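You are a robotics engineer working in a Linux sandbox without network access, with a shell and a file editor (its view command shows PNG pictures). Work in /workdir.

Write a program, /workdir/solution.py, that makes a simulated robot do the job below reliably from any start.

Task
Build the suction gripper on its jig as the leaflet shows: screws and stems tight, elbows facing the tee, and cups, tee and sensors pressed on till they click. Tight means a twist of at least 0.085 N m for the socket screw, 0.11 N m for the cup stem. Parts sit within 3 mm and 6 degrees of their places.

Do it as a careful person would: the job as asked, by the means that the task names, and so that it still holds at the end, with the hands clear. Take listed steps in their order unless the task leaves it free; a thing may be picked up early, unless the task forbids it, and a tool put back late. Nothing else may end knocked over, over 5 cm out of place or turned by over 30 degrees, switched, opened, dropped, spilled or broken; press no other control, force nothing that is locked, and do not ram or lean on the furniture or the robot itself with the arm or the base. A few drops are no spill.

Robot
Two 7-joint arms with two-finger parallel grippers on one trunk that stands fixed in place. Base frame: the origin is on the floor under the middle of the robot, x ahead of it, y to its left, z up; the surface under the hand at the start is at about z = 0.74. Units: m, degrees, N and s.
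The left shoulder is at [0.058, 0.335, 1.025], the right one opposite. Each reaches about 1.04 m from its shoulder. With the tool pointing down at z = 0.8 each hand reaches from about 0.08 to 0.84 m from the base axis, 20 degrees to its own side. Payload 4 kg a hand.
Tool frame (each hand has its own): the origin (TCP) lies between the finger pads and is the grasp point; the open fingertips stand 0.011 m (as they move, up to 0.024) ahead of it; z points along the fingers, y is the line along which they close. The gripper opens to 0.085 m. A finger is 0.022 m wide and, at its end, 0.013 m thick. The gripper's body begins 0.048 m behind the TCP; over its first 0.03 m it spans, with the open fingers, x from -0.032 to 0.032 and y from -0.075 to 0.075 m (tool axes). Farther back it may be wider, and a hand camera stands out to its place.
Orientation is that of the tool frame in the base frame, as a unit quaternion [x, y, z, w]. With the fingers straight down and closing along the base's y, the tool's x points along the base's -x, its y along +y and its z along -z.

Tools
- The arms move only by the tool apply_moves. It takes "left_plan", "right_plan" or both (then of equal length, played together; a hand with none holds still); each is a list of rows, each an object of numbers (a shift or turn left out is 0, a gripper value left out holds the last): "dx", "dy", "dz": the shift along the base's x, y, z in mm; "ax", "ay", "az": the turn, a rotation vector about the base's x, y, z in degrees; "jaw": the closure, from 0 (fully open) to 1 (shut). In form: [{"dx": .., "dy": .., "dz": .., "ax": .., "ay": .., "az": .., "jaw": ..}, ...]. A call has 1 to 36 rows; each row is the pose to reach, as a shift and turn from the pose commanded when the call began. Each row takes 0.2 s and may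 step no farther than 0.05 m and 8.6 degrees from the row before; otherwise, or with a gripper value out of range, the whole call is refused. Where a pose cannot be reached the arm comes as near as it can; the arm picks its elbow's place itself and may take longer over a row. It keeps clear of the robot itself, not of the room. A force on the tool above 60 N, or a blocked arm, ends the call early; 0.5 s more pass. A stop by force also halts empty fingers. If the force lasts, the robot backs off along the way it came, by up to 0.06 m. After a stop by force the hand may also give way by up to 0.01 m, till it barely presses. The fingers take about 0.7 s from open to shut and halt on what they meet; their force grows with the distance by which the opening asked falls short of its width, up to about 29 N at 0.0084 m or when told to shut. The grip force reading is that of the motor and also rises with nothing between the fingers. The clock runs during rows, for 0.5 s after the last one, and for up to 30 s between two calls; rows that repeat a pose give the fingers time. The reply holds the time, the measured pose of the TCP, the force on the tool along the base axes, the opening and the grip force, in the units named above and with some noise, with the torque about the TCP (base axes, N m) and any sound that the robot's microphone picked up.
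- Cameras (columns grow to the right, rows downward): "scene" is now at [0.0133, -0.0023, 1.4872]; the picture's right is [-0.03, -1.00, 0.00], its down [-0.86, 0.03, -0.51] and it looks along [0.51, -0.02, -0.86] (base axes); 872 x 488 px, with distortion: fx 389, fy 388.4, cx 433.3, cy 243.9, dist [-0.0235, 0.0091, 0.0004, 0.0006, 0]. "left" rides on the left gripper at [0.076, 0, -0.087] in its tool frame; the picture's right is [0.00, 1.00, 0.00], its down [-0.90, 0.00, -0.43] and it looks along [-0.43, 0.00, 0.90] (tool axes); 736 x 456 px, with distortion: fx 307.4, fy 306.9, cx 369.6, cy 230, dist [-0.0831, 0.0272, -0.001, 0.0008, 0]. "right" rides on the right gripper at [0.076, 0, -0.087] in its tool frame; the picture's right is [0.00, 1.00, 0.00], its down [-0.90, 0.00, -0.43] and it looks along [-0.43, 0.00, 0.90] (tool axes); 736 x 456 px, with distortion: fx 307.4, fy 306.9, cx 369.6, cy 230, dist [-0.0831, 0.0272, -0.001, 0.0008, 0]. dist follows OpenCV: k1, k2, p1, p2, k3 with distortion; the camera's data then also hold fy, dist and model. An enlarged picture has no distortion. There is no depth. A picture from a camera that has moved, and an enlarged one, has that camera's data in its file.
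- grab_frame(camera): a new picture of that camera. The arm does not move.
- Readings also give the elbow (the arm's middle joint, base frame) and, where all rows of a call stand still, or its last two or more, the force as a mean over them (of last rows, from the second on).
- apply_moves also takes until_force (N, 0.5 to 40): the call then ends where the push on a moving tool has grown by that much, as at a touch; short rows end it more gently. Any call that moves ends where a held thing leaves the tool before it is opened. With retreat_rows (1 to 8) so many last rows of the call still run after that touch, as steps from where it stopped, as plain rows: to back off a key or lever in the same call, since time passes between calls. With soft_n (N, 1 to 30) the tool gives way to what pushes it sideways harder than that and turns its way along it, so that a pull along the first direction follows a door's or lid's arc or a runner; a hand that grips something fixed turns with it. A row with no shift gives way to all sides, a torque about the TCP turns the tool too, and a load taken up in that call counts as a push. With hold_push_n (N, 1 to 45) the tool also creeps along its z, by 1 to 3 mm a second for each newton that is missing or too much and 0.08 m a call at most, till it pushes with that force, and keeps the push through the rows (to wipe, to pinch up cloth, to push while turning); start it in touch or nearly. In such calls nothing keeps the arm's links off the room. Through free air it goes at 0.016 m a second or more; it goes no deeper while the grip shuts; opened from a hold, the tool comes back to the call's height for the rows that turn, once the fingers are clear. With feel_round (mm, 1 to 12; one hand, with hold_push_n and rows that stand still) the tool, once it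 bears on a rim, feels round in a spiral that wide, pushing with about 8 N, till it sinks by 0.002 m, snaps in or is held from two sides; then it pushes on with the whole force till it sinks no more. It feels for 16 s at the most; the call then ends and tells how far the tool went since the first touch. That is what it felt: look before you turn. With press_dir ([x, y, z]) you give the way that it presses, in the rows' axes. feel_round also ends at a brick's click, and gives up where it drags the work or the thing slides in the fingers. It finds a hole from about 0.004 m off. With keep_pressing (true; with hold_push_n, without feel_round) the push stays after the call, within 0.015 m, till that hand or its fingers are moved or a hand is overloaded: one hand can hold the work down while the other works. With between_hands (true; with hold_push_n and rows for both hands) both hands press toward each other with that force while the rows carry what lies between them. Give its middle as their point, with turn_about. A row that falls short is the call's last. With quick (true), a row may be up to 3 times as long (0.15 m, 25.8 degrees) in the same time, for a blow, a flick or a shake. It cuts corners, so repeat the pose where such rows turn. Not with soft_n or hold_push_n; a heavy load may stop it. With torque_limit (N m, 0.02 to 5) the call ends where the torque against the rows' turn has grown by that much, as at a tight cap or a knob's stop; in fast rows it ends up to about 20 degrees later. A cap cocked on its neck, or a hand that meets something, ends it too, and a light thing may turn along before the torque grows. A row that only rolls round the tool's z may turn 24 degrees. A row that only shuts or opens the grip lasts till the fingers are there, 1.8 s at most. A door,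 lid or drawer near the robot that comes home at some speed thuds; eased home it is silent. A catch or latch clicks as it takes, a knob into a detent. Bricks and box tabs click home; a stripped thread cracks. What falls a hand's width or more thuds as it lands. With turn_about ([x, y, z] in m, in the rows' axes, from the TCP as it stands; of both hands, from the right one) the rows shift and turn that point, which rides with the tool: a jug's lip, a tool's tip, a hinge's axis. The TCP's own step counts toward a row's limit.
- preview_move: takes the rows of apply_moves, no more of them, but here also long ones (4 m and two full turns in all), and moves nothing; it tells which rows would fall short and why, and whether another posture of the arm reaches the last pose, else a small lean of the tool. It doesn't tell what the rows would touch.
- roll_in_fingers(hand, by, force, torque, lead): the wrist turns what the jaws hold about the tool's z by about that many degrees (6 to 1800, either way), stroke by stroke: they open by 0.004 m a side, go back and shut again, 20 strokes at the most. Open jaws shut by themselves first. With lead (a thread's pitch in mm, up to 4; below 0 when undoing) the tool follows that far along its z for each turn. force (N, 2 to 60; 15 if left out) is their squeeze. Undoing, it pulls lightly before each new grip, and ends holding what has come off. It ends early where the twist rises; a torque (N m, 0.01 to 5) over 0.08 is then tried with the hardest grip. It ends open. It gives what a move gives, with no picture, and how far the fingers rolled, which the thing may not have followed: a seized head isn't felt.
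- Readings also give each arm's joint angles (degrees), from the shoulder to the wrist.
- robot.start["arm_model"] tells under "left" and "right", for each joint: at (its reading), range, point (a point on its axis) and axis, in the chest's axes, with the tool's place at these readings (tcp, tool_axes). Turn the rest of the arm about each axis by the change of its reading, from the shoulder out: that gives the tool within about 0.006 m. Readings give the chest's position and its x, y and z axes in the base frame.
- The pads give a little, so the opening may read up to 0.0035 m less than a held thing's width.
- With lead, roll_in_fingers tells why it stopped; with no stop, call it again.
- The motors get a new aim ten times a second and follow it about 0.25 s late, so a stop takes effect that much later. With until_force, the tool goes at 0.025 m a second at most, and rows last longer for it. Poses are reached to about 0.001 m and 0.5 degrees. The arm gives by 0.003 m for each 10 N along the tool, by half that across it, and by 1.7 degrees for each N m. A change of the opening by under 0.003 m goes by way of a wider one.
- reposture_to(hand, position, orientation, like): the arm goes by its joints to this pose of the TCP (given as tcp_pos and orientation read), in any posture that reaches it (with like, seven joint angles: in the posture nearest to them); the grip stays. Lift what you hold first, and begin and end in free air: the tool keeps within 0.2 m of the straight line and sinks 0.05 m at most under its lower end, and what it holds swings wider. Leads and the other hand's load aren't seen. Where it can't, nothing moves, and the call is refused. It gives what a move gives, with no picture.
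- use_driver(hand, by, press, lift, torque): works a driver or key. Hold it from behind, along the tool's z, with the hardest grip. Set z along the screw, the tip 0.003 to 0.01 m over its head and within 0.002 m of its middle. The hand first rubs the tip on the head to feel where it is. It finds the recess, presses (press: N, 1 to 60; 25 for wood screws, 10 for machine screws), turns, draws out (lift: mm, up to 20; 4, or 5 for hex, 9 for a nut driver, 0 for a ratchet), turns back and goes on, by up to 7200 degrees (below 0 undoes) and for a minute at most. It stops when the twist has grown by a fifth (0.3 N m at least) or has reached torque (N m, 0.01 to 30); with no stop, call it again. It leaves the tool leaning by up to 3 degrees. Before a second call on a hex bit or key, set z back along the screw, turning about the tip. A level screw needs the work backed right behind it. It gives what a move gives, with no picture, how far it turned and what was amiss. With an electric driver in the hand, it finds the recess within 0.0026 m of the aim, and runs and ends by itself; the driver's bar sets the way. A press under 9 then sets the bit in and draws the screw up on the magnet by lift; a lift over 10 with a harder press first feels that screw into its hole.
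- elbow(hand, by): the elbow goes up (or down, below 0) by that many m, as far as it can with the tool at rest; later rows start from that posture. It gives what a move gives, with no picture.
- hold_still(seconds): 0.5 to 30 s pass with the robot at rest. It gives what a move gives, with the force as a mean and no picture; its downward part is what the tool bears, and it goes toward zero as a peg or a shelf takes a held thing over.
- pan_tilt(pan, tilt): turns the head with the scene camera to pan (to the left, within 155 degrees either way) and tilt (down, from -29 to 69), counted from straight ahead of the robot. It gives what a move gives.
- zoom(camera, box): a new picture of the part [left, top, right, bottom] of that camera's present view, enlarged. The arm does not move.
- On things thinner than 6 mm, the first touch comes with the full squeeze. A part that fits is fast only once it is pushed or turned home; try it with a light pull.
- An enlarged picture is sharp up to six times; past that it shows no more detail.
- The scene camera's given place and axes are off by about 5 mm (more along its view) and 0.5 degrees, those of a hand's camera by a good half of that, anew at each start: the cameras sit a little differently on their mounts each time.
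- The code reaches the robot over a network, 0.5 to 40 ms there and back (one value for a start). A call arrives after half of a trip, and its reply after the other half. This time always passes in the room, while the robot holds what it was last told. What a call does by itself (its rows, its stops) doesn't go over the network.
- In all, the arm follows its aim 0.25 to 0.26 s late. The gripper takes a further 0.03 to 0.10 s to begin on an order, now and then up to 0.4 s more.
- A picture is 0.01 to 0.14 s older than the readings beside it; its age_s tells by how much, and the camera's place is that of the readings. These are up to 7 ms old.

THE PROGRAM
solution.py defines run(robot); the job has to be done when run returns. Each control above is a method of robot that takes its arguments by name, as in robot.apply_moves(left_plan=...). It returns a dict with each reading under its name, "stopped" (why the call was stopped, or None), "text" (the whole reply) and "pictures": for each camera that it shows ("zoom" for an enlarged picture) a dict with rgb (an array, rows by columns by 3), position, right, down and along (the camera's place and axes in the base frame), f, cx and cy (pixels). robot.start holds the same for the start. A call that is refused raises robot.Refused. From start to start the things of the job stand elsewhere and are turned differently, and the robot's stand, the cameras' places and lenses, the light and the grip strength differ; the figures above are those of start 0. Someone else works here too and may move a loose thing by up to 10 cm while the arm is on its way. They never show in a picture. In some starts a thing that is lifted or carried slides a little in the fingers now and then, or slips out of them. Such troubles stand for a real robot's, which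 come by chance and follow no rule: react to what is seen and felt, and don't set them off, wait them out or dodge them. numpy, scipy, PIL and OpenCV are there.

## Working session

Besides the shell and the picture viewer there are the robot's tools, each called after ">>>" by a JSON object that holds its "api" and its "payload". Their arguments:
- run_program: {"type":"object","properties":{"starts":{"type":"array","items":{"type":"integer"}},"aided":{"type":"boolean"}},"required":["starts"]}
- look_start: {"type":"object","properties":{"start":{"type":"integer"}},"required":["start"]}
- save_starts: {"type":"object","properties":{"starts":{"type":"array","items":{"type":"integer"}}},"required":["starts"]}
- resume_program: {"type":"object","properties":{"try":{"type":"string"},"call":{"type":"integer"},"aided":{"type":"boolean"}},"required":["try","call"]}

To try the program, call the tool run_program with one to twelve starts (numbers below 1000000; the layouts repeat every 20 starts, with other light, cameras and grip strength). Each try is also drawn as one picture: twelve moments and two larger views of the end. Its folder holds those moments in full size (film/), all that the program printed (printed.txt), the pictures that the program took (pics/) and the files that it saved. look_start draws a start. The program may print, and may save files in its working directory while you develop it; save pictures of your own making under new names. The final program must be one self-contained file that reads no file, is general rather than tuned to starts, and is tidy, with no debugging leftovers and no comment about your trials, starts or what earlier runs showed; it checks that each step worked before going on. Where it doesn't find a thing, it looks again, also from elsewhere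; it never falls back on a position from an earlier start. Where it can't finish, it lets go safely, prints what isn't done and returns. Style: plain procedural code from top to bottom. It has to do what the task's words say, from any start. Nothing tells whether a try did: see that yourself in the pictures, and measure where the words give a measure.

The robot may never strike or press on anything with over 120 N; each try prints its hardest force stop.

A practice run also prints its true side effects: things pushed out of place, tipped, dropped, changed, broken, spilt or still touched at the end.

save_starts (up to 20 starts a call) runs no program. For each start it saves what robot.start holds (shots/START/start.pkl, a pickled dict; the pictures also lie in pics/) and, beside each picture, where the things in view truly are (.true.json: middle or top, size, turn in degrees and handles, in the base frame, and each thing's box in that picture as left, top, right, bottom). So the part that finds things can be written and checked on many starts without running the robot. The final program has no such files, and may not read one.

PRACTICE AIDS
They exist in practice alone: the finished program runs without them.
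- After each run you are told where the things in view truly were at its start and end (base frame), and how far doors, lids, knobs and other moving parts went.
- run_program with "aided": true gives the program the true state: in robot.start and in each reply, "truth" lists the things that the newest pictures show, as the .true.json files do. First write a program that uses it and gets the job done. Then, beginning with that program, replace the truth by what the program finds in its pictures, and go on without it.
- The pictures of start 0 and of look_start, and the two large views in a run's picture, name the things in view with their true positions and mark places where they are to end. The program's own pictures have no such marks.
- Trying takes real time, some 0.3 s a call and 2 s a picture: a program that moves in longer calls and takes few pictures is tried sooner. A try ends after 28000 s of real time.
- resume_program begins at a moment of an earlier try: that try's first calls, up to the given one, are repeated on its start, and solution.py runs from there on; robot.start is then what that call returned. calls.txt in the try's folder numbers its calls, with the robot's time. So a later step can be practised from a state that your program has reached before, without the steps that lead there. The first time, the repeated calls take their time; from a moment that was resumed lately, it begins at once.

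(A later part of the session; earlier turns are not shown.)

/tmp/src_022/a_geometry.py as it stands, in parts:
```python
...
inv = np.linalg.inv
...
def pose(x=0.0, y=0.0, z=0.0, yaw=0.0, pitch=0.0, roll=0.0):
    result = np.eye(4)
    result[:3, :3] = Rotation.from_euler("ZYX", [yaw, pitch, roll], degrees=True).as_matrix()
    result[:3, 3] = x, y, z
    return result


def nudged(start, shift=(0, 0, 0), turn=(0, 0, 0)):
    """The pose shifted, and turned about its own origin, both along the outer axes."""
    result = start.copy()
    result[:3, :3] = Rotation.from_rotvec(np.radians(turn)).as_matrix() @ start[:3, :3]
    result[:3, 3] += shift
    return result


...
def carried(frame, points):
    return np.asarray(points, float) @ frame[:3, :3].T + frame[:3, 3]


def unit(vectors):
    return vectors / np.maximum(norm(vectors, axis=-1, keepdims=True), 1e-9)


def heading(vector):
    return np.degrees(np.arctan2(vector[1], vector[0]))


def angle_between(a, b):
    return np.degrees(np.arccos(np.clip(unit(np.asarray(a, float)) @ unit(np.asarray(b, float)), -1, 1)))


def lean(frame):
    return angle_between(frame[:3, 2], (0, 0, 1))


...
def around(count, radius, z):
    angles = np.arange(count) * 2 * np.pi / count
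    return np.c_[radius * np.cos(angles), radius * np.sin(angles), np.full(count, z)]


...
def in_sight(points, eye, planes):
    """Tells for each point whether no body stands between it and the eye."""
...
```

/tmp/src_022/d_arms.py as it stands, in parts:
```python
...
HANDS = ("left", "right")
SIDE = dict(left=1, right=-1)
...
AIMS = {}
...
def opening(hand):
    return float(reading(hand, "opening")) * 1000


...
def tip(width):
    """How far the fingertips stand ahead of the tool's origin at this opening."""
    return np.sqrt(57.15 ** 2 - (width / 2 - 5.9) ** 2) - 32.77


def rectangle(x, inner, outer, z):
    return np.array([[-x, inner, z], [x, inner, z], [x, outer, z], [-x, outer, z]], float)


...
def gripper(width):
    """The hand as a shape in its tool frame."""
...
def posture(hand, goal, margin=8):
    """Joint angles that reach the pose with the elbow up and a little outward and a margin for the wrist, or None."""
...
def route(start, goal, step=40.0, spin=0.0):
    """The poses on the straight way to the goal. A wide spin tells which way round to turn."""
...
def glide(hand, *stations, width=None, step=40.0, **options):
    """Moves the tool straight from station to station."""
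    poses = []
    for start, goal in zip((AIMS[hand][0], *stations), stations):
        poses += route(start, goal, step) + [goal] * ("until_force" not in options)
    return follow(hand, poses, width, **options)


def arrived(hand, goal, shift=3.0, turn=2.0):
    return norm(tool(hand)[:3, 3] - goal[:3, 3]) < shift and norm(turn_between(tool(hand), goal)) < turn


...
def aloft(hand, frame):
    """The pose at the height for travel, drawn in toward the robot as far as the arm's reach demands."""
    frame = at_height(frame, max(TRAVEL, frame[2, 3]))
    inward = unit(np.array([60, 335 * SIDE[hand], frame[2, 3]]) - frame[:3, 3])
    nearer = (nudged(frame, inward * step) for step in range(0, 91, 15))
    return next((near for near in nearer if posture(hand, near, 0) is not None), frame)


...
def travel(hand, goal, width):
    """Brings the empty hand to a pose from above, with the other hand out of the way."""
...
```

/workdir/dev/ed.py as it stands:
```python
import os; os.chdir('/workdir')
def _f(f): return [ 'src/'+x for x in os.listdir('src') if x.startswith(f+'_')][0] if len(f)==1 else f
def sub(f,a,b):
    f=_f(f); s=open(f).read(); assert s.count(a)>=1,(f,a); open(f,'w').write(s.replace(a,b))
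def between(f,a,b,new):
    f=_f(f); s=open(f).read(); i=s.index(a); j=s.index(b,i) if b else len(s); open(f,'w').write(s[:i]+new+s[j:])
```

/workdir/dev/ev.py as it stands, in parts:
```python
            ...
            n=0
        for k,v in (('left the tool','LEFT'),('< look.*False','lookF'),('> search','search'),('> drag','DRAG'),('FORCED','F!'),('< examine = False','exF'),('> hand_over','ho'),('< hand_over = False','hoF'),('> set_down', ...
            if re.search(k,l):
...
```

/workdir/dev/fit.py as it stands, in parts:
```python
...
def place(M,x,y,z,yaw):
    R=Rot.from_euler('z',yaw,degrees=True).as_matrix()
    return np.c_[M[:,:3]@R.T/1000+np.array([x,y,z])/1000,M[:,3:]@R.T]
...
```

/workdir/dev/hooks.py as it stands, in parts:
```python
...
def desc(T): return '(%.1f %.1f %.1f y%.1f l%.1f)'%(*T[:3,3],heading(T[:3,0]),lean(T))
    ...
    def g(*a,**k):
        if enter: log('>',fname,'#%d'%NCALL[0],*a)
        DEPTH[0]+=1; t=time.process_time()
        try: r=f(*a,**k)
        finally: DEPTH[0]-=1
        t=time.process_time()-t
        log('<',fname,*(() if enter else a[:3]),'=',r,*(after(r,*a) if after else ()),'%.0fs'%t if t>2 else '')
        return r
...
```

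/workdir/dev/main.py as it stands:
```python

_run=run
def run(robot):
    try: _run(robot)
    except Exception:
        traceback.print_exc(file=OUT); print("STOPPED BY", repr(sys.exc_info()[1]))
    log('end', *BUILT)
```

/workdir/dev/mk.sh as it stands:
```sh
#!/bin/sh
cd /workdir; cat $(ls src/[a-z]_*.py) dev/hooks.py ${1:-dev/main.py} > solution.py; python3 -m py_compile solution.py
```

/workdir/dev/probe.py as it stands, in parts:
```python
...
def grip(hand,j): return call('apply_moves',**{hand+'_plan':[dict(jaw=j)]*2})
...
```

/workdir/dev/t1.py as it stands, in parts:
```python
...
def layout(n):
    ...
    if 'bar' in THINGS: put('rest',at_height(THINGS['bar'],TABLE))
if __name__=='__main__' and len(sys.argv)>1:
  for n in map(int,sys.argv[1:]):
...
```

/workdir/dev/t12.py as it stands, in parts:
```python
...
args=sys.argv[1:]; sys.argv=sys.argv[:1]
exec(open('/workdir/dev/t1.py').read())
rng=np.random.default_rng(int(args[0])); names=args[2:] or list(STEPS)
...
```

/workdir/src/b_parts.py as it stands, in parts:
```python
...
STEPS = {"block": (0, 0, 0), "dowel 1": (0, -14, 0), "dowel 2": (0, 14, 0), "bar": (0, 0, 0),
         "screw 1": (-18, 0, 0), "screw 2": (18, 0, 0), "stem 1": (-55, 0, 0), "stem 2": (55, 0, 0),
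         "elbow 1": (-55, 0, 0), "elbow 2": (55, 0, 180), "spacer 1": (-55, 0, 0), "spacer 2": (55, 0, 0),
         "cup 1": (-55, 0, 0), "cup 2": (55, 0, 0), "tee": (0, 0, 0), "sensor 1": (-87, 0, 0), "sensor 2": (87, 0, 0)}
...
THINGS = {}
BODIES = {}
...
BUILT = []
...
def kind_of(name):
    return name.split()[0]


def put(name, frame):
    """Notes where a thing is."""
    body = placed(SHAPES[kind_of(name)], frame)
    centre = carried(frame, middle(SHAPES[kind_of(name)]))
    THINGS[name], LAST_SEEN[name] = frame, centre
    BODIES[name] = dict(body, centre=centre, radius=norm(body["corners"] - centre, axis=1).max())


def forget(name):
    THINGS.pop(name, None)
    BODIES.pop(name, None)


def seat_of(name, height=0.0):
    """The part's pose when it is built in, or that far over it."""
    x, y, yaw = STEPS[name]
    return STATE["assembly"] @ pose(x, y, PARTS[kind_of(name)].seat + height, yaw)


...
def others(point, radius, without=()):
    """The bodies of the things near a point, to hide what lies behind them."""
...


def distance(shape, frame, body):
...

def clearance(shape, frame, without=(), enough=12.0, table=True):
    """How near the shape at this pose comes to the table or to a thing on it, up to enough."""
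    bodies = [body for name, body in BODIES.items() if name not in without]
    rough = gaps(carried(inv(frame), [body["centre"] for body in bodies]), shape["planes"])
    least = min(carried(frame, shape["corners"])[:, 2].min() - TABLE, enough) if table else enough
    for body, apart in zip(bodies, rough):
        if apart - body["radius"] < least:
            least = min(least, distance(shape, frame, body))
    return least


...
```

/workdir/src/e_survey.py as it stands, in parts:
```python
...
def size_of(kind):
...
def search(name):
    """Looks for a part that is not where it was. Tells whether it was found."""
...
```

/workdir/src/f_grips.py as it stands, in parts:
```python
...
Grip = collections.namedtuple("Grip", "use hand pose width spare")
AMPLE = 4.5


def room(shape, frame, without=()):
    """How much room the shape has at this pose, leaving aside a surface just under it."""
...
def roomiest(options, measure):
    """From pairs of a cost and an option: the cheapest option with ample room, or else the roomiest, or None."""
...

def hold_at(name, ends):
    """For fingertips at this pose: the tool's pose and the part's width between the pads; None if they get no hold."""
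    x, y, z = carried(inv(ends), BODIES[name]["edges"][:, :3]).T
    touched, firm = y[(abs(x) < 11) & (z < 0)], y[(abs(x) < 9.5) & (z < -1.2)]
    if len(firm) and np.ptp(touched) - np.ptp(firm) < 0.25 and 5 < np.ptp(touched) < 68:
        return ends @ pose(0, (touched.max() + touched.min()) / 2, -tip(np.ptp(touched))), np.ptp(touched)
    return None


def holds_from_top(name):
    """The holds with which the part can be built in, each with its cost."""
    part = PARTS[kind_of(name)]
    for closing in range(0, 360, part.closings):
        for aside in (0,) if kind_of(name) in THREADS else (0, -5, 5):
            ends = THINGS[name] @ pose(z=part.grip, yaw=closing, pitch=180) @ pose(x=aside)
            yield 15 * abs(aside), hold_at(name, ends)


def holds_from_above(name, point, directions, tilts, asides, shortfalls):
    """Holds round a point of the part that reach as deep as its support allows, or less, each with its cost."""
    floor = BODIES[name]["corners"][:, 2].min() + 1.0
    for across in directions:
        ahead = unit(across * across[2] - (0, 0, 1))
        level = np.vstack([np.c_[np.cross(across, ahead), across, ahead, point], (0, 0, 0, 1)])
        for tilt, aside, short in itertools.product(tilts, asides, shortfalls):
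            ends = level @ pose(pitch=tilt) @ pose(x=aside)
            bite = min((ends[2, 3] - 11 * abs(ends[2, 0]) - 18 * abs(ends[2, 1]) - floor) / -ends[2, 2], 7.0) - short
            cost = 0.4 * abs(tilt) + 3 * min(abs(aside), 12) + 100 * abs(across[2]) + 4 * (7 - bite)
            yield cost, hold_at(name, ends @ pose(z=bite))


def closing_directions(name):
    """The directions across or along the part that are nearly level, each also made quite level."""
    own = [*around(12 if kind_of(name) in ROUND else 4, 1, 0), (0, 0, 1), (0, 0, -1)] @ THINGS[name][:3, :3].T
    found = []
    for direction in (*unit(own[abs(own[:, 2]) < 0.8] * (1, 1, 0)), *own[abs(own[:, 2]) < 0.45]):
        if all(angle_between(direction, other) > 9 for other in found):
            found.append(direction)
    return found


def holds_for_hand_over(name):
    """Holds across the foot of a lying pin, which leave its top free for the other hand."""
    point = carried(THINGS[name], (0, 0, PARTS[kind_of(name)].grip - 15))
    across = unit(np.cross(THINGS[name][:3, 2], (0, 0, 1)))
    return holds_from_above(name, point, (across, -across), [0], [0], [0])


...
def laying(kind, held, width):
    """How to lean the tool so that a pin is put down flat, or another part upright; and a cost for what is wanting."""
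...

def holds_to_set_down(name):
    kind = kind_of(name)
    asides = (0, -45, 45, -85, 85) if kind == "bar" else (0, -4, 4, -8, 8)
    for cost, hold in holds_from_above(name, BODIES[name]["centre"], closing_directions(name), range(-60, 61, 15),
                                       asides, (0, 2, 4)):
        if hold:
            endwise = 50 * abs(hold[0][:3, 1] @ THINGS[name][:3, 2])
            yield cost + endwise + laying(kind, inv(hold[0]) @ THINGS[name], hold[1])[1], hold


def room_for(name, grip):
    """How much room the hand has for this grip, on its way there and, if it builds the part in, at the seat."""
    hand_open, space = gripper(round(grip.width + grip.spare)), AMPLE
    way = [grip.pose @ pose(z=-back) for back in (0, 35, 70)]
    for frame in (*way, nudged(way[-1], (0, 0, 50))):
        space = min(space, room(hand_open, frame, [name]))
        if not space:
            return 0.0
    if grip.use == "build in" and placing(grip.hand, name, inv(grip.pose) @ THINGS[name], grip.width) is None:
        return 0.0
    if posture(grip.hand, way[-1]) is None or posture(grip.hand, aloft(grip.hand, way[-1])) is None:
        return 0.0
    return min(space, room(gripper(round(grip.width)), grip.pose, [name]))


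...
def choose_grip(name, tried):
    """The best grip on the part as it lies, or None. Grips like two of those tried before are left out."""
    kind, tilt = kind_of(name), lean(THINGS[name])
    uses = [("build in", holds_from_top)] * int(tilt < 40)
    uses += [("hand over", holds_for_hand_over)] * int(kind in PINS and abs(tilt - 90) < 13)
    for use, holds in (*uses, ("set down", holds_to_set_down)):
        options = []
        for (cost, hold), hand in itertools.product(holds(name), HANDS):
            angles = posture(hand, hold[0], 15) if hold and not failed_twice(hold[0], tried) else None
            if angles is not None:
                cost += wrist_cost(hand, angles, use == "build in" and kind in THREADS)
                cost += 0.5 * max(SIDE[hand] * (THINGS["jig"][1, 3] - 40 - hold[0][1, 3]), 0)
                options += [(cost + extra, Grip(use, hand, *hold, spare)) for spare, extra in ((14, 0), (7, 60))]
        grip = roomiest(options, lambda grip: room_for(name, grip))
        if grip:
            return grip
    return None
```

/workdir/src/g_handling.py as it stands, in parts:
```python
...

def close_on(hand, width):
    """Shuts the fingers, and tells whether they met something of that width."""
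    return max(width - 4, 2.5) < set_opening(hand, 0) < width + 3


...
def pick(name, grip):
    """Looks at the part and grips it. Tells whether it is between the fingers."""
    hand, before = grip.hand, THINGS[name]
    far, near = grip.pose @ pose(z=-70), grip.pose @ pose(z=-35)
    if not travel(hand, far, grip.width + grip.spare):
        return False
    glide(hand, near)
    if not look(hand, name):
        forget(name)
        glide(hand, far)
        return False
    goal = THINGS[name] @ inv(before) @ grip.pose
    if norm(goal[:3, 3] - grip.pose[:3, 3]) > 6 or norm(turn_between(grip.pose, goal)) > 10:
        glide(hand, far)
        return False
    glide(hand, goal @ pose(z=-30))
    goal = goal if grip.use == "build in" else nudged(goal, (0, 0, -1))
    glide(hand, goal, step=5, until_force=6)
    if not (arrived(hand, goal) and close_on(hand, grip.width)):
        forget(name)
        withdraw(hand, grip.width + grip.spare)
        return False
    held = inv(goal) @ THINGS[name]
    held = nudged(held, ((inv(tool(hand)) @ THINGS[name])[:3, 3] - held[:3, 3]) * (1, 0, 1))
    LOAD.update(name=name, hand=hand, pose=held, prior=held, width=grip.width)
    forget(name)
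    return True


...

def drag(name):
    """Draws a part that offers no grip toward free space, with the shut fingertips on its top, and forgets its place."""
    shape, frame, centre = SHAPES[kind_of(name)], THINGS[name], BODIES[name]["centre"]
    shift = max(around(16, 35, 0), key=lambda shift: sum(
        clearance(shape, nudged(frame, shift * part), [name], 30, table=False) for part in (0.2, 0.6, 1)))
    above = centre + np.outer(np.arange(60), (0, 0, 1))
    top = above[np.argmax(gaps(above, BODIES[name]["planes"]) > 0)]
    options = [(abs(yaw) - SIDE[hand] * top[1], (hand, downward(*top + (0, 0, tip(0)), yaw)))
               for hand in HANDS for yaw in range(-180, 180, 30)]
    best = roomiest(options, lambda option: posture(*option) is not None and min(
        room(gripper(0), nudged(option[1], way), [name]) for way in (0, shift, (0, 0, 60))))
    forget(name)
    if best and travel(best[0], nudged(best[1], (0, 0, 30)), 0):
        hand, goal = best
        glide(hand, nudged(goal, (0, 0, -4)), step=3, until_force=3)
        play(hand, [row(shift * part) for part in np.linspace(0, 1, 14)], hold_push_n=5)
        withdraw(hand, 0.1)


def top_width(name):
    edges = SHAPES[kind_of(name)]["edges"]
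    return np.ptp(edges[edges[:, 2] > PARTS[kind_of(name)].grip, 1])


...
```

```bash
cd /workdir && cat > dev/t13.py <<'EOF'
# why no grip
import sys
args=sys.argv[1:]; sys.argv=sys.argv[:1]
exec(open('/workdir/dev/t1.py').read())
import re
def state(line):
    m=re.match(r'(\d+) (\w+(?: \d)?) \((\d+), (\d+)\) \((\S+) (\S+) (\S+)\) yaw (\S+)',line)
    n,name=int(m[1]),m[2]; layout(n)
    for o in STEPS:
        if o==name: break
        BUILT.append(o); put(o,seat_of(o))
    T=pose(yaw=0,pitch=int(m[3]))@pose(yaw=int(m[4])); T=pose(float(m[5]),float(m[6]),float(m[7]),float(m[8])-heading(T[:3,0]))@T
    put(name,THINGS['jig']@T); return name
def why(name):
    R=collections.defaultdict(collections.Counter)
    for cost,hold in holds_to_set_down(name):
        P=inv(THINGS['jig'])@hold[0]; key=(round(heading(P[:3,1]))%180,round(hold[1]))
        sh=gripper(round(hold[1]+7)); blk=set()
        for fr in (hold[0],hold[0]@pose(z=-35),hold[0]@pose(z=-70),nudged(hold[0]@pose(z=-70),(0,0,50))):
            if clearance(sh,fr,[name],1)<.3:
                blk={o for o in BODIES if o!=name and distance(sh,fr,BODIES[o])<.3} or {'table'}; break
        if not blk:
            blk={'reach' if all(posture(h,hold[0],15) is None for h in HANDS) else 'far' if all(posture(h,hold[0]@pose(z=-70)) is None or posture(h,hold[0],15) is None for h in HANDS) else 'other'}
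        R[key]['+'.join(sorted(blk))]+=1
    for k,v in R.items(): print('   ',k,dict(v.most_common(7)))
if __name__=='__main__' and args:
    for line in open(args[0]):
        if 'near' in line and (len(args)<2 or re.search(args[1],line)):
            print(line.strip(),'centre',np.round(carried(inv(THINGS['jig']),BODIES[name]['centre']),0) if (name:=state(line)) else ''); why(name)
EOF
python3 dev/t13.py /tmp/a.txt 'screw|dowel' | cut -c1-230
```

```text
3 screw 1 (82, 0) (46.8 22.2 19.1) yaw -17.1 lean 82.0 near ['jig'] centre [56. 19. 20.]
    (68, 6) {'bar+block+dowel 1+dowel 2+jig': 2}
    (68, 10) {'bar': 29, 'bar+block+dowel 1': 8, 'bar+block': 8, 'bar+block+dowel 1+dowel 2': 4, 'bar+stem 1+tray': 1}
    (68, 7) {'bar+block+dowel 1': 2}
    (77, 6) {'bar+block+dowel 1+dowel 2+jig': 2}
    (77, 10) {'bar': 41, 'bar+block+dowel 1+dowel 2': 4, 'bar+block': 4, 'bar+stem 1+tray': 1}
    (77, 7) {'bar+block+dowel 1': 2}
    (163, 20) {'bar+block+dowel 2': 8, 'bar+block+dowel 1+dowel 2+jig': 4, 'bar+block': 2}
    (163, 6) {'bar+block+dowel 1+dowel 2+jig': 4, 'bar+block': 2, 'bar': 2}
    (163, 21) {'bar+block+dowel 2': 8, 'bar+block+dowel 1+dowel 2+jig': 4, 'bar+block': 2}
3 dowel 2 (90, 0) (43.8 6.3 20.2) yaw 179.6 lean 90.0 near ['jig', 'block'] centre [32.  6. 20.]
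    (90, 8) {'block+dowel 1+jig': 30, 'block+dowel 1': 12, 'other': 11, 'block+jig': 6, 'block': 6, 'tray': 3}
    (0, 24) {'block+dowel 1+jig': 52, 'block+jig': 28, 'bar+block+jig+rest': 2}
9 dowel 2 (90, 0) (114.6 -0.1 4.2) yaw 51.5 lean 90.0 near ['jig', 'tray'] centre [122.   9.   4.]
    (142, 8) {'tray': 26, 'block+jig': 11, 'block+jig+tray': 7, 'jig+tray': 7, 'stem 1+tray': 7, 'jig': 5, 'screw 1+stem 1+tray': 3}
    (52, 24) {'jig+tray': 27, 'tray': 20, 'block+jig+tray': 10, 'jig': 7, 'block+jig': 6, 'key+sensor 1+sensor 2+tee+tray': 4, 'jig+key+tray': 3}
0 sensor 1 (0, 0) (-35.2 -5.6 16.3) yaw -175.4 lean 0.0 near ['jig', 'screw 1', 'stem 1', 'block', 'bar'] centre [-35.  -6.  43.]
    (5, 12) {'bar+block+cup 1+dowel 1+dowel 2+elbow 1+elbow 2+jig+screw 1+screw 2+spacer 1+stem 1+tee': 69, 'bar+block+dowel 1+jig': 35, 'bar+block+dowel 2+jig': 27, 'bar+block+cup 1+dowel 1+elbow 1+elbow 2+jig+screw 1+screw 2+spa
    (35, 12) {'bar+block+cup 2+dowel 1+dowel 2+elbow 2+jig+screw 1+screw 2+spacer 2+stem 2+tee': 40, 'bar+block+cup 1+cup 2+dowel 1+dowel 2+elbow 1+elbow 2+jig+screw 1+screw 2+spacer 1+spacer 2+stem 1+stem 2+tee': 30, 'bar+block+c
    (65, 12) {'bar+block+cup 2+dowel 1+dowel 2+elbow 2+jig+screw 1+screw 2+spacer 2+stem 2+tee': 60, 'bar+block+cup 1+elbow 1+spacer 1+stem 1': 57, 'bar+block+cup 2+dowel 1+dowel 2+elbow 2+jig+screw 2+spacer 2+stem 2+tee': 24, 'ba
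    (95, 12) {'bar+block+cup 2+dowel 1+dowel 2+elbow 2+jig+screw 2+spacer 2+stem 2+tee': 79, 'bar+block+cup 1+elbow 1+spacer 1+stem 1': 63, 'bar+block+cup 1+elbow 1+spacer 1+stem 1+tee': 25, 'bar+cup 1+elbow 1+spacer 1+stem 1': 18
    (125, 12) {'bar+block+cup 1+elbow 1+spacer 1+stem 1': 61, 'bar+block+cup 2+dowel 1+elbow 2+jig+screw 2+spacer 2+stem 2+tee': 42, 'bar+block': 29, 'bar+block+cup 2+dowel 1+elbow 2+jig+screw 1+screw 2+spacer 2+stem 2+tee': 18, '
    (155, 12) {'bar+block+cup 1+cup 2+dowel 1+dowel 2+elbow 1+elbow 2+jig+screw 1+screw 2+spacer 1+spacer 2+stem 1+stem 2+tee': 36, 'bar+block+cup 2+dowel 1+dowel 2+elbow 2+jig+screw 1+screw 2+spacer 2+stem 2+tee': 33, 'bar+block'
0 dowel 1 (90, 0) (25.3 -30.4 20.2) yaw 89.4 lean 90.0 near ['jig', 'block'] centre [ 25. -18.  20.]
    (179, 8) {'block+jig': 64, 'bar+block+jig+rest': 2, 'bar+rest': 1, 'leaflet': 1}
    (89, 24) {'block+jig': 65, 'block': 15, 'block+jig+screw 1+tray': 1, 'block+screw 1+tray': 1}
8 screw 2 (82, 0) (-46.2 25.5 19.1) yaw 49.5 lean 82.0 near ['jig', 'block'] centre [-40.  33.  20.]
    (135, 6) {'bar+block': 2}
    (135, 10) {'bar+block+dowel 1+dowel 2+jig+screw 1': 28, 'bar+block+dowel 2+jig': 10, 'bar+block+dowel 2': 6, 'bar+block': 4, 'bar+block+dowel 1+dowel 2+jig': 2}
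    (135, 7) {'bar+block+dowel 1+dowel 2+jig+screw 1': 2}
    (144, 6) {'bar+block': 2}
    (144, 10) {'bar+block+dowel 1+dowel 2+jig+screw 1': 20, 'bar+block+dowel 2+jig': 11, 'bar+block': 8, 'bar+block+dowel 2': 5, 'bar+block+dowel 1+dowel 2+jig': 4, 'far': 1, 'table': 1}
    (144, 7) {'bar+block+dowel 1+dowel 2+jig+screw 1': 2}
    (50, 20) {'bar': 4, 'bar+screw 1': 4, 'bar+dowel 2+screw 1': 4, 'bar+block+dowel 1+dowel 2+screw 1': 2}
    (50, 6) {'bar': 4, 'bar+block+dowel 1+dowel 2+screw 1': 4}
    (50, 21) {'bar': 4, 'bar+screw 1': 4, 'bar+dowel 2+screw 1': 4, 'bar+block+dowel 1+dowel 2+screw 1': 1, 'bar+block+dowel 2+screw 1': 1}
7 dowel 1 (0, 0) (99.2 32.1 0.3) yaw 128.0 lean 0.0 near ['jig', 'tray'] centre [99. 32. 12.]
    (128, 8) {'block+jig': 88, 'jig': 85, 'dowel 2+jig+screw 1+stem 1+tray': 17, 'dowel 2+jig+stem 1+tray': 12, 'dowel 2+jig+tray': 7, 'dowel 2+jig+stem 1': 7, 'jig+stem 1': 6}
    (158, 8) {'block+jig': 106, 'jig': 58, 'jig+tray': 36, 'jig+screw 1+tray': 16, 'bar+block+jig+rest+tray': 3, 'bar+block+jig+rest': 3, 'bar+block+jig': 3}
    (8, 8) {'block+jig': 130, 'jig': 55, 'jig+tray': 17, 'block+jig+tray': 10, 'block+jig+tee+tray': 5, 'jig+tee+tray': 4, 'bar+jig+tee+tray': 3}
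    (38, 8) {'block+jig': 127, 'jig': 38, 'dowel 2+jig+key+sensor 1+stem 1+tee+tray': 18, 'jig+tray': 16, 'dowel 2+jig+key+tee+tray': 7, 'dowel 2+jig+key+tray': 6, 'dowel 2+jig+tray': 4}
    (68, 8) {'block+jig': 100, 'jig': 70, 'dowel 2+jig+key+sensor 1+sensor 2+stem 1+tee+tray': 12, 'jig+sensor 1': 12, 'jig+key+sensor 1+sensor 2': 8, 'dowel 2+jig+key+sensor 1+sensor 2+stem 1+stem 2+tee+tray': 6, 'jig+key+stem 1'
    (98, 8) {'jig': 107, 'block+jig': 81, 'dowel 2+jig+sensor 1+stem 1+stem 2+tray': 6, 'jig+stem 1+stem 2': 6, 'jig+stem 1': 6, 'dowel 2+jig+screw 1+sensor 1+stem 1+stem 2+tray': 6, 'jig+sensor 1+stem 1': 4}
8 screw 1 (82, 0) (63.6 4.4 19.1) yaw 171.6 lean 82.0 near ['jig'] centre [54.  6. 20.]
    (77, 6) {'bar+key+stem 1+tray': 1, 'bar+key': 1}
    (77, 10) {'bar+block+dowel 1+dowel 2+jig': 18, 'bar': 12, 'bar+block+dowel 1+dowel 2': 12, 'bar+block': 4, 'bar+block+dowel 1': 4}
    (77, 7) {'bar': 2}
    (86, 6) {'stem 1+tray': 1, 'reach': 1}
    (86, 10) {'bar': 16, 'bar+block+dowel 1+dowel 2+jig': 16, 'bar+block+dowel 1+dowel 2': 14, 'bar+block': 4}
    (86, 7) {'bar': 2}
    (172, 20) {'bar+block+dowel 1+dowel 2+jig': 12, 'bar+block+dowel 2+jig': 2}
    (172, 6) {'bar+block+dowel 1+dowel 2+jig': 4, 'bar+block+dowel 2+jig': 2, 'bar+block+dowel 2': 2}
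    (172, 21) {'bar+block+dowel 1+dowel 2+jig': 12, 'bar+block+dowel 2+jig': 2}
11 screw 2 (82, 0) (127.8 67.8 3.1) yaw -94.4 lean 82.0 near ['jig', 'tray'] centre [127.  58.   4.]
    (171, 6) {'tray': 2}
    (171, 10) {'bar+tray': 34, 'tray': 8, 'bar+jig+tray': 6, 'bar+jig+tee+tray': 2}
    (171, 7) {'bar+tray': 1, 'tray': 1}
    (0, 6) {'tray': 2}
    (0, 10) {'bar+tray': 35, 'tray': 6, 'bar+jig+tee+tray': 4, 'bar+jig+tray': 3, 'bar+tee+tray': 2}
    (0, 7) {'bar+tray': 1, 'tray': 1}
    (86, 20) {'bar+tray': 12, 'tray': 2}
    (86, 6) {'tray': 4, 'bar+tray': 2, 'bar': 2}
    (86, 21) {'bar+tray': 13, 'tray': 1}
7 screw 1 (82, 0) (54.9 -18.1 19.1) yaw -9.1 lean 82.0 near ['jig'] centre [ 65. -20.  20.]
    (76, 6) {'bar+block+dowel 1+dowel 2+jig': 2}
    (76, 10) {'bar': 39, 'bar+sensor 1': 3, 'bar+block': 2, 'bar+block+dowel 1+dowel 2': 2, 'bar+key': 1, 'key+sensor 1+stem 1+tee': 1, 'key+sensor 1+stem 1+tray': 1}
    (76, 7) {'bar': 2}
    (85, 6) {'bar+block+dowel 1+dowel 2+jig': 2}
    (85, 10) {'bar': 39, 'bar+sensor 1': 3, 'bar+block': 2, 'bar+block+dowel 1+dowel 2': 2, 'bar+key': 1, 'key+sensor 1+tee': 1, 'key+sensor 1+tee+tray': 1}
    (85, 7) {'bar': 2}
    (171, 20) {'bar+block+dowel 1+dowel 2+jig': 12, 'bar+block+dowel 1': 2}
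    (171, 6) {'bar+block+dowel 1': 4, 'bar+block+dowel 1+dowel 2': 2, 'bar+block+dowel 2': 2}
    (171, 21) {'bar+block+dowel 1+dowel 2+jig': 12, 'bar+block+dowel 1+jig': 2}
0 screw 1 (82, 0) (102.9 14.5 3.1) yaw -98.6 lean 82.0 near ['jig', 'tray'] centre [101.   5.   4.]
    (167, 6) {'jig+tray': 2}
    (167, 10) {'bar+block+jig': 48, 'block+jig+tray': 1, 'block+jig+rest+tray': 1}
    (167, 7) {'bar+block+jig': 2}
    (176, 6) {'jig': 2}
    (176, 10) {'bar+block+jig': 48, 'jig+tray': 1, 'jig+rest+tray': 1}
    (176, 7) {'bar+block+jig': 2}
    (81, 20) {'bar+jig': 12, 'bar+block+jig': 1, 'bar+block+dowel 2+jig': 1}
    (81, 6) {'bar+jig': 2, 'bar': 2, 'bar+block+jig': 2, 'bar+dowel 2+jig': 2}
    (81, 21) {'bar+jig': 12, 'bar+block+jig': 1, 'bar+block+dowel 2+jig': 1}
7 dowel 2 (90, 0) (27.4 15.9 20.2) yaw -97.2 lean 90.0 near ['jig', 'block'] centre [26.  4. 20.]
    (173, 8) {'block+dowel 1+jig': 38, 'block+jig': 27, 'bar+block+jig+rest': 3}
    (83, 24) {'block+dowel 1+jig': 30, 'block+jig': 22, 'block+dowel 1': 22, 'block': 4, 'block+key+sensor 1+tray': 2, 'block+key': 2}
11 screw 1 (82, 0) (-17.5 -52.2 19.1) yaw 62.9 lean 82.0 near ['jig', 'block'] centre [-13. -43.  20.]
    (148, 6) {'rest': 1, 'leaflet': 1}
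    (148, 10) {'bar+block+dowel 1': 16, 'bar+block+dowel 1+dowel 2+jig': 14, 'bar+block+dowel 1+dowel 2': 8, 'bar+block+dowel 2+jig': 8, 'bar+block': 4}
    (148, 7) {'bar+block+dowel 1': 2}
    (157, 6) {'leaflet+rest': 1, 'leaflet': 1}
    (157, 10) {'bar+block+dowel 1': 16, 'bar+block+dowel 1+dowel 2+jig': 14, 'bar+block+dowel 1+dowel 2': 10, 'bar+block+dowel 2+jig': 6, 'bar+block': 4}
    (157, 7) {'bar+dowel 1': 2}
    (63, 20) {'bar+block+dowel 1+dowel 2+jig': 12, 'bar+block+dowel 1+jig': 2}
    (63, 6) {'bar+block+dowel 1+dowel 2+jig': 4, 'bar+block+dowel 1+jig': 4}
    (63, 21) {'bar+block+dowel 1+dowel 2+jig': 14}
8 dowel 2 (90, 0) (159.9 -55.1 4.2) yaw -123.6 lean 90.0 near ['tray'] centre [153. -65.   4.]
    (146, 8) {'tray': 43, 'sensor 1+stem 1+tray': 5, 'sensor 1+tray': 5, 'screw 1+screw 2+sensor 1+stem 1+stem 2+tray': 3, 'other': 3, 'screw 1+sensor 1+stem 1+stem 2+tray': 3, 'bar+rest': 2}
    (56, 24) {'tray': 61, 'key+sensor 1+tee+tray': 6, 'bar+block+dowel 1+jig+tray': 4, 'block+tray': 3, 'key+sensor 1+tray': 2, 'sensor 1+tray': 2, 'block+dowel 1+tray': 2}
10 dowel 1 (90, 0) (-13.3 -16.9 20.2) yaw -0.2 lean 90.0 near ['jig', 'block'] centre [ -1. -17.  20.]
    (90, 8) {'block+jig': 65, 'block+jig+tray': 3}
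    (0, 24) {'block+jig': 59, 'block': 21, 'bar+block+rest': 2}
3 screw 1 (82, 0) (149.6 17.6 3.1) yaw -50.6 lean 82.0 near ['tray'] centre [156.  10.   4.]
    (35, 6) {'bar+jig+tray': 2}
    (35, 10) {'bar+tray': 32, 'key+sensor 1+stem 1+tray': 8, 'tray': 4, 'sensor 1+tray': 4, 'key+sensor 1+sensor 2+stem 1+tee+tray': 1, 'key+sensor 1+sensor 2+stem 1+tray': 1}
    (35, 7) {'bar+tray': 2}
    (44, 6) {'bar+elbow 2+jig+tray': 1, 'bar+jig+tray': 1}
    (44, 10) {'bar+tray': 28, 'key+sensor 1+stem 1+tray': 8, 'tray': 4, 'stem 1+tray': 4, 'sensor 1+tray': 4, 'key+sensor 1+sensor 2+stem 1+stem 2+tee+tray': 2}
    (44, 7) {'bar+tray': 2}
    (129, 20) {'bar+tray': 10, 'tray': 4}
    (129, 6) {'tray': 4, 'bar+tray': 4}
    (129, 21) {'bar+tray': 10, 'tray': 4}
1 screw 2 (82, 0) (116.3 48.4 3.1) yaw -172.6 lean 82.0 near ['jig'] centre [106.  47.   4.]
    (93, 6) {'stem 1+tray': 2}
    (93, 10) {'bar+jig': 19, 'bar+block+dowel 1+dowel 2+jig+screw 1': 10, 'bar+block+jig': 9, 'bar': 7, 'bar+block+dowel 2+jig': 4, 'bar+block': 1}
    (93, 7) {'bar': 2}
    (102, 6) {'tray': 2}
    (102, 10) {'bar+jig': 20, 'bar+block+dowel 1+dowel 2+jig+screw 1': 10, 'bar+block+dowel 2+jig+screw 1': 7, 'bar': 5, 'bar+block+dowel 1+dowel 2+jig': 3, 'bar+block+dowel 2+jig': 2, 'bar+block+jig': 1}
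    (102, 7) {'bar': 2}
    (7, 20) {'bar+jig': 14}
    (7, 6) {'bar+block+jig': 4, 'bar+jig': 2, 'jig': 2}
    (7, 21) {'bar+jig': 14}
9 dowel 1 (90, 0) (143.9 26.9 4.2) yaw 140.4 lean 90.0 near ['tray'] centre [135.  35.   4.]
    (50, 8) {'tray': 36, 'dowel 2+tray': 10, 'dowel 2+key+sensor 1+sensor 2+stem 1+tee+tray': 6, 'jig+tray': 5, 'dowel 2+key+sensor 1+stem 1+tee+tray': 3, 'dowel 2+key+stem 1+tray': 3, 'dowel 2+stem 1+tray': 2}
    (140, 24) {'tray': 54, 'dowel 2+stem 1+tray': 12, 'block+tray': 6, 'block+jig+tee+tray': 4, 'block+jig+tray': 4, 'dowel 2+screw 1+stem 1+tray': 2}
7 screw 2 (82, 0) (93.3 5.2 19.1) yaw 155.2 lean 82.0 near ['jig'] centre [84.  9. 20.]
    (61, 6) {'key+sensor 1+stem 1+tee+tray': 1, 'key+sensor 1+stem 1+tee': 1}
    (61, 10) {'bar': 20, 'bar+block+dowel 1+dowel 2+jig+screw 1': 10, 'bar+block+dowel 1+dowel 2+screw 1': 8, 'bar+block+dowel 1+dowel 2': 4, 'bar+block+dowel 1': 4, 'bar+block+dowel 2': 2, 'bar+block': 2}
    (61, 7) {'bar': 2}
    (70, 6) {'key+sensor 1+stem 1+tee+tray': 1, 'key+sensor 1+stem 1+tee': 1}
    (70, 10) {'bar': 20, 'bar+block+dowel 1+dowel 2+jig+screw 1': 10, 'bar+block': 9, 'bar+block+dowel 1+dowel 2+screw 1': 5, 'bar+block+dowel 1+dowel 2': 4, 'bar+block+dowel 2': 1, 'bar+block+dowel 1': 1}
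    (70, 7) {'bar': 2}
    (155, 20) {'bar+block+dowel 2': 8, 'bar+block+dowel 1+dowel 2': 2, 'bar+dowel 2': 2, 'bar': 2}
    (155, 6) {'bar': 4, 'bar+block+dowel 1+dowel 2': 2, 'bar+block+dowel 1+dowel 2+jig': 2}
    (155, 21) {'bar+block+dowel 2': 8, 'bar+block+dowel 1+dowel 2': 2, 'bar+dowel 2': 2, 'bar+block': 2}
```

```bash
cd /workdir && cat > /tmp/e2.py <<'EOF'
exec(open('/workdir/dev/ed.py').read())
between('f','def hold_at(name, ends)','def holds_from_top','''def hold_at(name, ends, askew=0.25):
    """For fingertips at this pose: the tool's pose and the part's width between the pads; None if they get no hold.

    The part may be wider at the rims of the pads than within them by askew at the most.
    """
    x, y, z = carried(inv(ends), BODIES[name]["edges"][:, :3]).T
    touched, firm = y[(abs(x) < 11) & (z < 0)], y[(abs(x) < 9.5) & (z < -1.2)]
    if len(firm) and np.ptp(touched) - np.ptp(firm) < askew and 5 < np.ptp(touched) < 68:
        return ends @ pose(0, (touched.max() + touched.min()) / 2, -tip(np.ptp(touched))), np.ptp(touched)
    return None


'''.replace('askew','slant'))
between('f','def holds_from_above','def closing_directions','''def reaches(name, point, directions, tilts=(0,), asides=(0,), shortfalls=(0,)):
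    """Poses of the fingertips round a point of the part, as deep as its support allows or less, each with its cost."""
    floor = BODIES[name]["corners"][:, 2].min() + 0.5
    for across in directions:
        ahead = unit(across * across[2] - (0, 0, 1))
        level = np.vstack([np.c_[np.cross(across, ahead), across, ahead, point], (0, 0, 0, 1)])
        for tilt, aside, short in itertools.product(tilts, asides, shortfalls):
            ends = level @ pose(pitch=tilt) @ pose(x=aside)
            bite = min((ends[2, 3] - 11 * abs(ends[2, 0]) - 18 * abs(ends[2, 1]) - floor) / -ends[2, 2], 7.0) - short
            if bite > -1:
                yield 0.4 * abs(tilt) + 3 * min(abs(aside), 12) + 100 * abs(across[2]) - 4 * bite, ends @ pose(z=bite)


''')
sub('f','''    return holds_from_above(name, point, (across, -across), [0], [0], [0])''','''    return [(cost, hold_at(name, ends)) for cost, ends in reaches(name, point, (across, -across))]''')
between('f','def holds_to_set_down','def room_for','''def holds_to_set_down(name):
    """Square holds on the part however it lies, the cheaper the better it can be put down with them."""
    kind = kind_of(name)
    asides = (0, -45, 45, -85, 85) if kind == "bar" else (0, -4, 4, -8, 8)
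    for cost, ends in reaches(name, BODIES[name]["centre"], closing_directions(name), TILTS, asides, (0, 2, 4)):
        hold = hold_at(name, ends)
        if hold:
            endwise = 50 * abs(ends[:3, 1] @ THINGS[name][:3, 2])
            yield cost + endwise + laying(kind, inv(hold[0]) @ THINGS[name], hold[1])[1], hold


def rough_holds(name):
    """Holds from any side for a part in a corner, which will turn between the pads as they shut."""
    centre, axis = BODIES[name]["centre"], THINGS[name][:3, 2]
    for along in (0, -0.22, 0.22):
        point = centre + along * size_of(kind_of(name)) * axis
        for cost, ends in reaches(name, point, around(24, 1, 0), TILTS, (0, -8, 8)):
            if carried(inv(ends), point)[2] < -1.2:
                yield cost + 80 * abs(along) + 80 * abs(ends[:3, 1] @ axis), hold_at(name, ends, 4)


''')
sub('f','AMPLE = 4.5\n','AMPLE = 4.5\nTILTS = range(-60, 61, 15)\n')
sub('f','''(*uses, ("set down", holds_to_set_down)):''','''(*uses, ("set down", holds_to_set_down), ("set down", rough_holds)):''')
sub('g','''nudged(goal, (0, 0, -1))
    glide(hand, goal, step=5, until_force=6)
    if not (arrived(hand, goal) and close_on(hand, grip.width)):''','''nudged(goal, (0, 0, -0.5))
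    glide(hand, goal, step=5, until_force=6)
    if not (arrived(hand, goal) and close_on(hand, grip.width, 70 if grip.use == "set down" else 4)):''')
sub('g','''def close_on(hand, width):
    """Shuts the fingers, and tells whether they met something of that width."""
    return max(width - 4, 2.5) <''','''def close_on(hand, width, less=4):
    """Shuts the fingers, and tells whether they met something of that width, or by so much less."""
    return max(width - less, 2.5) <''')
sub('g','prior=held, width=grip.width)','prior=held, width=min(grip.width, opening(hand) + 2.5))')
EOF
python3 /tmp/e2.py && dev/mk.sh && cat > dev/t14.py <<'EOF'
import sys
a14=sys.argv[1:]; sys.argv=sys.argv[:1]
exec(open('/workdir/dev/t13.py').read())
for line in open(a14[0]):
    if 'near' in line:
        name=state(line); t=time.time(); g=choose_grip(name,[])
        P=g and inv(THINGS['jig'])@g.pose
        print(line.split('(')[0],np.round(carried(inv(THINGS['jig']),BODIES[name]['centre'])).astype(int),line.split('yaw')[1][:7], 'NONE' if not g else 'w%.0f s%d room %.1f tilt %.0f obl %.0f'%(g.width,g.spare,room_for(name,g),180-lean(g.pose),90-angle_between(g.pose[:3,1],THINGS[name][:3,2])),'%.0fs'%(time.time()-t),flush=True)
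EOF
python3 dev/t14.py /tmp/a.txt
```

```text
3 screw 1  [56 19 20]  -17.1  w21 s7 room 1.1 tilt 60 obl -82 2s
7 spacer 2  [24 11 24]  161.4  NONE 24s
3 dowel 2  [32  6 20]  179.6  w8 s14 room 1.7 tilt 45 obl -0 8s
10 cup 2  [-31  18  25]  -6.7 l NONE 26s
7 stem 1  [ 20 -18  25]  129.4  NONE 16s
9 dowel 2  [122   9   4]  51.5 l w22 s14 room 4.5 tilt 0 obl 51 2s
10 elbow 2  [-66 -78   7]  62.1 l w19 s14 room 4.4 tilt 30 obl 0 6s
0 sensor 1  [-35  -6  43]  -175.4 NONE 40s
9 cup 1  [-32  12  25]  -153.7 NONE 26s
0 dowel 1  [ 25 -18  20]  89.4 l NONE 12s
10 cup 2  [24 14 25]  177.5  NONE 26s
4 sensor 1  [20 17 22]  153.2  NONE 15s
8 screw 2  [-40  33  20]  49.5 l w21 s14 room 2.7 tilt 60 obl -82 2s
4 spacer 2  [ -71 -138    8]  68.9 l w10 s14 room 4.1 tilt 0 obl -90 1s
7 dowel 1  [99 32 12]  128.0  w8 s14 room 2.6 tilt 15 obl 0 16s
8 screw 1  [54  6 20]  171.6  NONE 6s
5 spacer 2  [36  1 24]  -69.9  NONE 16s
7 stem 1  [ 19 -15  25]  -61.6  NONE 12s
11 screw 2  [127  58   4]  -94.4  NONE 5s
7 spacer 2  [ 37 -11  24]  72.8 l NONE 15s
7 screw 1  [ 65 -20  20]  -9.1 l w16 s14 room 1.0 tilt 45 obl -50 6s
10 elbow 2  [-78 -76   7]  -43.6  w21 s14 room 3.5 tilt 30 obl 0 10s
3 spacer 1  [-48   0  24]  -18.8  NONE 16s
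8 stem 1  [-32  20  41]  131.6  NONE 16s
0 screw 1  [101   5   4]  -98.6  NONE 6s
7 dowel 2  [26  4 20]  -97.2  NONE 7s
11 screw 1  [-13 -43  20]  62.9 l w9 s14 room 4.5 tilt 45 obl -11 2s
8 dowel 2  [153 -65   4]  -123.6 w8 s7 room 1.5 tilt 0 obl -0 1s
10 dowel 1  [ -1 -17  20]  -0.2 l NONE 6s
3 screw 1  [156  10   4]  -50.6  w20 s14 room 4.5 tilt 0 obl -50 3s
1 stem 2  [35 -7 24]  -51.8  NONE 15s
1 screw 2  [106  47   4]  -172.6 NONE 6s
9 dowel 1  [135  35   4]  140.4  w17 s14 room 4.5 tilt 0 obl 40 2s
9 stem 2  [187 -27  23]  147.6  w45 s14 room 1.7 tilt 0 obl 78 16s
8 spacer 1  [-105  -20    8]  -123.6 w17 s14 room 2.4 tilt 60 obl 56 16s
7 screw 2  [84  9 20]  155.2  w21 s14 room 4.5 tilt 60 obl 82 2s
```

```bash
cd /workdir && cat > /tmp/e3.py <<'EOF'
exec(open('/workdir/dev/ed.py').read())
sub('b',', enough=12.0, table=True):',', enough=12.0):')
sub('b',' if table else enough','')
between('g','def drag(name)','def top_width','''def pushes(name):
    """Strokes of the shut fingers that push the part into the open: first and last pose, each pair with its cost."""
    centre, corners = BODIES[name]["centre"], BODIES[name]["corners"]
    planes, sky = others(centre, 250, [name])["planes"], np.vstack([around(16, 150, z) for z in (40, 90, 200, 500)])
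    for way in around(12, 1, 0):
        end = centre + 35 * way
        if not in_sight(end[None], centre, planes)[0]:
            continue
        openness = in_sight(end + sky, end, planes).mean()
        for yaw, pitch, roll in itertools.product(range(0, 360, 30), (0, -15, 15, -35, 35, -55, 55), (0, -25, 25)):
            frame = pose(yaw=yaw, pitch=180 + pitch) @ pose(roll=roll)
            ends = carried(frame, rectangle(11, -14, 14, tip(0)))
            ends = ends[ends[:, 2] < ends[:, 2].min() + 3]
            frame = nudged(frame, (*(centre - ends.mean(0))[:2], corners[:, 2].min() + 1.5 - ends[:, 2].min()))
            touch = nudged(frame, -way * (max((centre - corners) @ way) + max((ends - ends.mean(0)) @ way)))
            yield 0.3 * abs(pitch) + 0.5 * abs(roll) - 200 * openness, (nudged(touch, -8 * way), nudged(touch, 30 * way))


def room_to_push(name, hand, first, last):
    far = first @ pose(z=-70)
    way = [(first, []), (last, [name]), *((frame, []) for frame in (first @ pose(z=-35), far, nudged(far, (0, 0, 50))))]
    way += [(frame, [name]) for frame in (*route(first, last, 14), last @ pose(z=-35), last @ pose(z=-70))]
    if all(room(gripper(0), *station) > 1.5 for station in way):
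        return AMPLE * all(posture(hand, frame, 12) is not None for frame in (first, last, far, aloft(hand, far)))
    return 0.0


def push_out(name):
    """Pushes a part that offers no grip out of its corner, and forgets its place."""
    options = [(cost - 0.1 * SIDE[hand] * stroke[0][1, 3], (hand, *stroke))
               for cost, stroke in pushes(name) for hand in HANDS]
    best = roomiest(options, lambda option: room_to_push(name, *option))
    forget(name)
    if best and travel(best[0], best[1] @ pose(z=-70), 0):
        hand, first, last = best
        glide(hand, first, step=5, until_force=6)
        if arrived(hand, first):
            glide(hand, last, step=3, until_force=8)
        glide(hand, AIMS[hand][0] @ pose(z=-70))


''')
sub('h','drag(name)','push_out(name)')
sub('dev/hooks.py',' drag ',' push_out ')
sub('dev/ev.py',"('> drag','DRAG')","('> push_out','PUSH')")
EOF
python3 /tmp/e3.py && dev/mk.sh && cat > dev/t15.py <<'EOF'
import sys
a14=sys.argv[1:]; sys.argv=sys.argv[:1]
exec(open('/workdir/dev/t13.py').read())
L=[l for l in open(a14[0]) if 'near' in l]
for i in map(int,a14[1:]):
        line=L[i]; name=state(line); t=time.time()
        options = [(cost - 0.1 * SIDE[hand] * stroke[0][1, 3], (hand, *stroke)) for cost, stroke in pushes(name) for hand in HANDS]
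        b = roomiest(options, lambda option: room_to_push(name, *option))
        print(line.split('(')[0],np.round(carried(inv(THINGS['jig']),BODIES[name]['centre'])).astype(int),line.split('yaw')[1][:7], 'NONE' if not b else '%s dir %.0f tilt %.0f'%(b[0],heading(b[2][:3,3]-b[1][:3,3])-90,180-lean(b[1])),'%.0fs'%(time.time()-t),flush=True)
EOF
(python3 dev/t15.py /tmp/a.txt 1 3 4 7 8 9 10 11 15 16 > /tmp/c.txt 2>&1 &); python3 dev/t15.py /tmp/a.txt 17 18 19 22 23 24 25 28 30 31; sleep 20; cat /tmp/c.txt
```

```text
7 stem 1  [ 19 -15  25]  -61.6  NONE 13s
11 screw 2  [127  58   4]  -94.4  NONE 6s
7 spacer 2  [ 37 -11  24]  72.8 l NONE 16s
3 spacer 1  [-48   0  24]  -18.8  NONE 15s
8 stem 1  [-32  20  41]  131.6  NONE 19s
0 screw 1  [101   5   4]  -98.6  NONE 8s
7 dowel 2  [26  4 20]  -97.2  NONE 15s
10 dowel 1  [ -1 -17  20]  -0.2 l NONE 9s
1 stem 2  [35 -7 24]  -51.8  NONE 22s
1 screw 2  [106  47   4]  -172.6 NONE 12s
7 spacer 2  [24 11 24]  161.4  NONE 14s
10 cup 2  [-31  18  25]  -6.7 l NONE 16s
7 stem 1  [ 20 -18  25]  129.4  NONE 13s
0 sensor 1  [-35  -6  43]  -175.4 NONE 14s
9 cup 1  [-32  12  25]  -153.7 NONE 17s
0 dowel 1  [ 25 -18  20]  89.4 l NONE 14s
10 cup 2  [24 14 25]  177.5  NONE 22s
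4 sensor 1  [20 17 22]  153.2  NONE 26s
8 screw 1  [54  6 20]  171.6  NONE 17s
```

```bash
cd /workdir && cat > dev/t16.py <<'EOF'
import sys
a14=sys.argv[1:]; sys.argv=sys.argv[:1]
exec(open('/workdir/dev/t13.py').read())
L=[l for l in open(a14[0]) if 'near' in l]
for i in map(int,a14[1:]):
    line=L[i]; name=state(line); R=collections.Counter(); sh=gripper(0)
    print(line.strip(), 'tray',desc(inv(THINGS['jig'])@THINGS['tray']))
    for cost,(first,last) in list(pushes(name))[::3]:
        why='ok'
        for tag,fr,wo in (('first',first,[]),('last',last,[name]),('far',first@pose(z=-70),[])):
            if room(sh,fr,wo)<=1.5:
                why=tag+':'+'+'.join(sorted(o for o in BODIES if o not in wo and o in(name,'bar','block','jig','tray','rest') and distance(sh,fr,BODIES[o])<1.5)); break
        R[why]+=1
    print('  ',R.most_common(30))
EOF
python3 dev/t16.py /tmp/a.txt 0 15 18 31 | cut -c1-700
```

```text
3 screw 1 (82, 0) (46.8 22.2 19.1) yaw -17.1 lean 82.0 near ['jig'] tray (244.2 -59.2 -0.0) yaw -92.4 lean 0.0
   [('first:bar+block+jig', 334), ('first:bar+block', 244), ('first:bar', 151), ('first:bar+block+jig+screw 1', 64), ('first:bar+screw 1', 51), ('first:bar+block+screw 1', 41), ('first:bar+tray', 21), ('last:bar', 13), ('first:block', 13), ('last:block', 12), ('last:bar+block', 10), ('first:block+jig', 9), ('last:bar+block+jig', 8), ('first:block+screw 1', 8), ('ok', 7), ('first:tray', 6), ('first:', 5), ('last:', 3), ('first:block+rest', 3), ('first:bar+screw 1+tray', 1), ('first:bar+block+screw 1+tray', 1), ('first:bar+block+jig+tray', 1), ('first:block+jig+rest', 1), ('first:bar+block+tray', 1)]
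8 screw 1 (82, 0) (63.6 4.4 19.1) yaw 171.6 lean 82.0 near ['jig'] tray (241.2 -28.2 -0.0) yaw -64.2 lean 0.0
   [('first:bar+block+jig', 376), ('first:bar+block', 227), ('first:bar', 131), ('first:bar+block+jig+screw 1', 76), ('first:bar+block+screw 1', 52), ('first:bar+screw 1', 26), ('first:block', 19), ('first:', 16), ('first:bar+tray', 12), ('first:block+jig', 11), ('last:bar+block', 10), ('first:tray', 10), ('first:bar+block+jig+rest', 8), ('last:bar', 6), ('first:block+screw 1', 4), ('first:bar+block+screw 1+tray', 4), ('last:block', 4), ('first:bar+screw 1+tray', 3), ('last:block+jig', 3), ('last:bar+block+jig', 2), ('first:bar+block+jig+rest+screw 1', 2), ('first:bar+block+jig+screw 1+tray', 1), ('first:block+jig+screw 1', 1), ('first:bar+block+jig+tray', 1), ('first:block+rest', 1), ('last
11 screw 2 (82, 0) (127.8 67.8 3.1) yaw -94.4 lean 82.0 near ['jig', 'tray'] tray (214.7 -0.2 -0.0) yaw -87.5 lean 0.0
   [('first:bar+tray', 198), ('first:tray', 165), ('first:bar+block+jig+tray', 38), ('first:screw 2+tray', 33), ('first:bar+screw 2+tray', 32), ('first:bar+block+tray', 12), ('first:bar+jig+screw 2+tray', 7), ('first:bar+block+jig+screw 2+tray', 6), ('first:bar+jig+tray', 4), ('first:jig+screw 2+tray', 4), ('first:bar+block+screw 2+tray', 3), ('first:bar', 2)]
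1 screw 2 (82, 0) (116.3 48.4 3.1) yaw -172.6 lean 82.0 near ['jig'] tray (233.8 -43.1 -0.0) yaw -86.5 lean 0.0
   [('first:bar+block+jig', 225), ('first:bar+jig', 134), ('first:jig', 73), ('first:bar+block+jig+screw 2', 59), ('first:bar', 38), ('first:jig+screw 2', 26), ('first:bar+block', 17), ('first:bar+jig+screw 2', 14), ('first:bar+jig+tray', 14), ('first:jig+tray', 13), ('first:jig+screw 2+tray', 13), ('first:bar+jig+screw 2+tray', 12), ('first:tray', 11), ('last:jig', 5), ('last:bar+jig', 4), ('first:bar+screw 2', 4), ('first:bar+block+jig+screw 2+tray', 3), ('first:bar+tray', 2), ('first:block+jig', 2), ('last:jig+tray', 1), ('first:', 1), ('first:bar+block+jig+rest', 1)]
```

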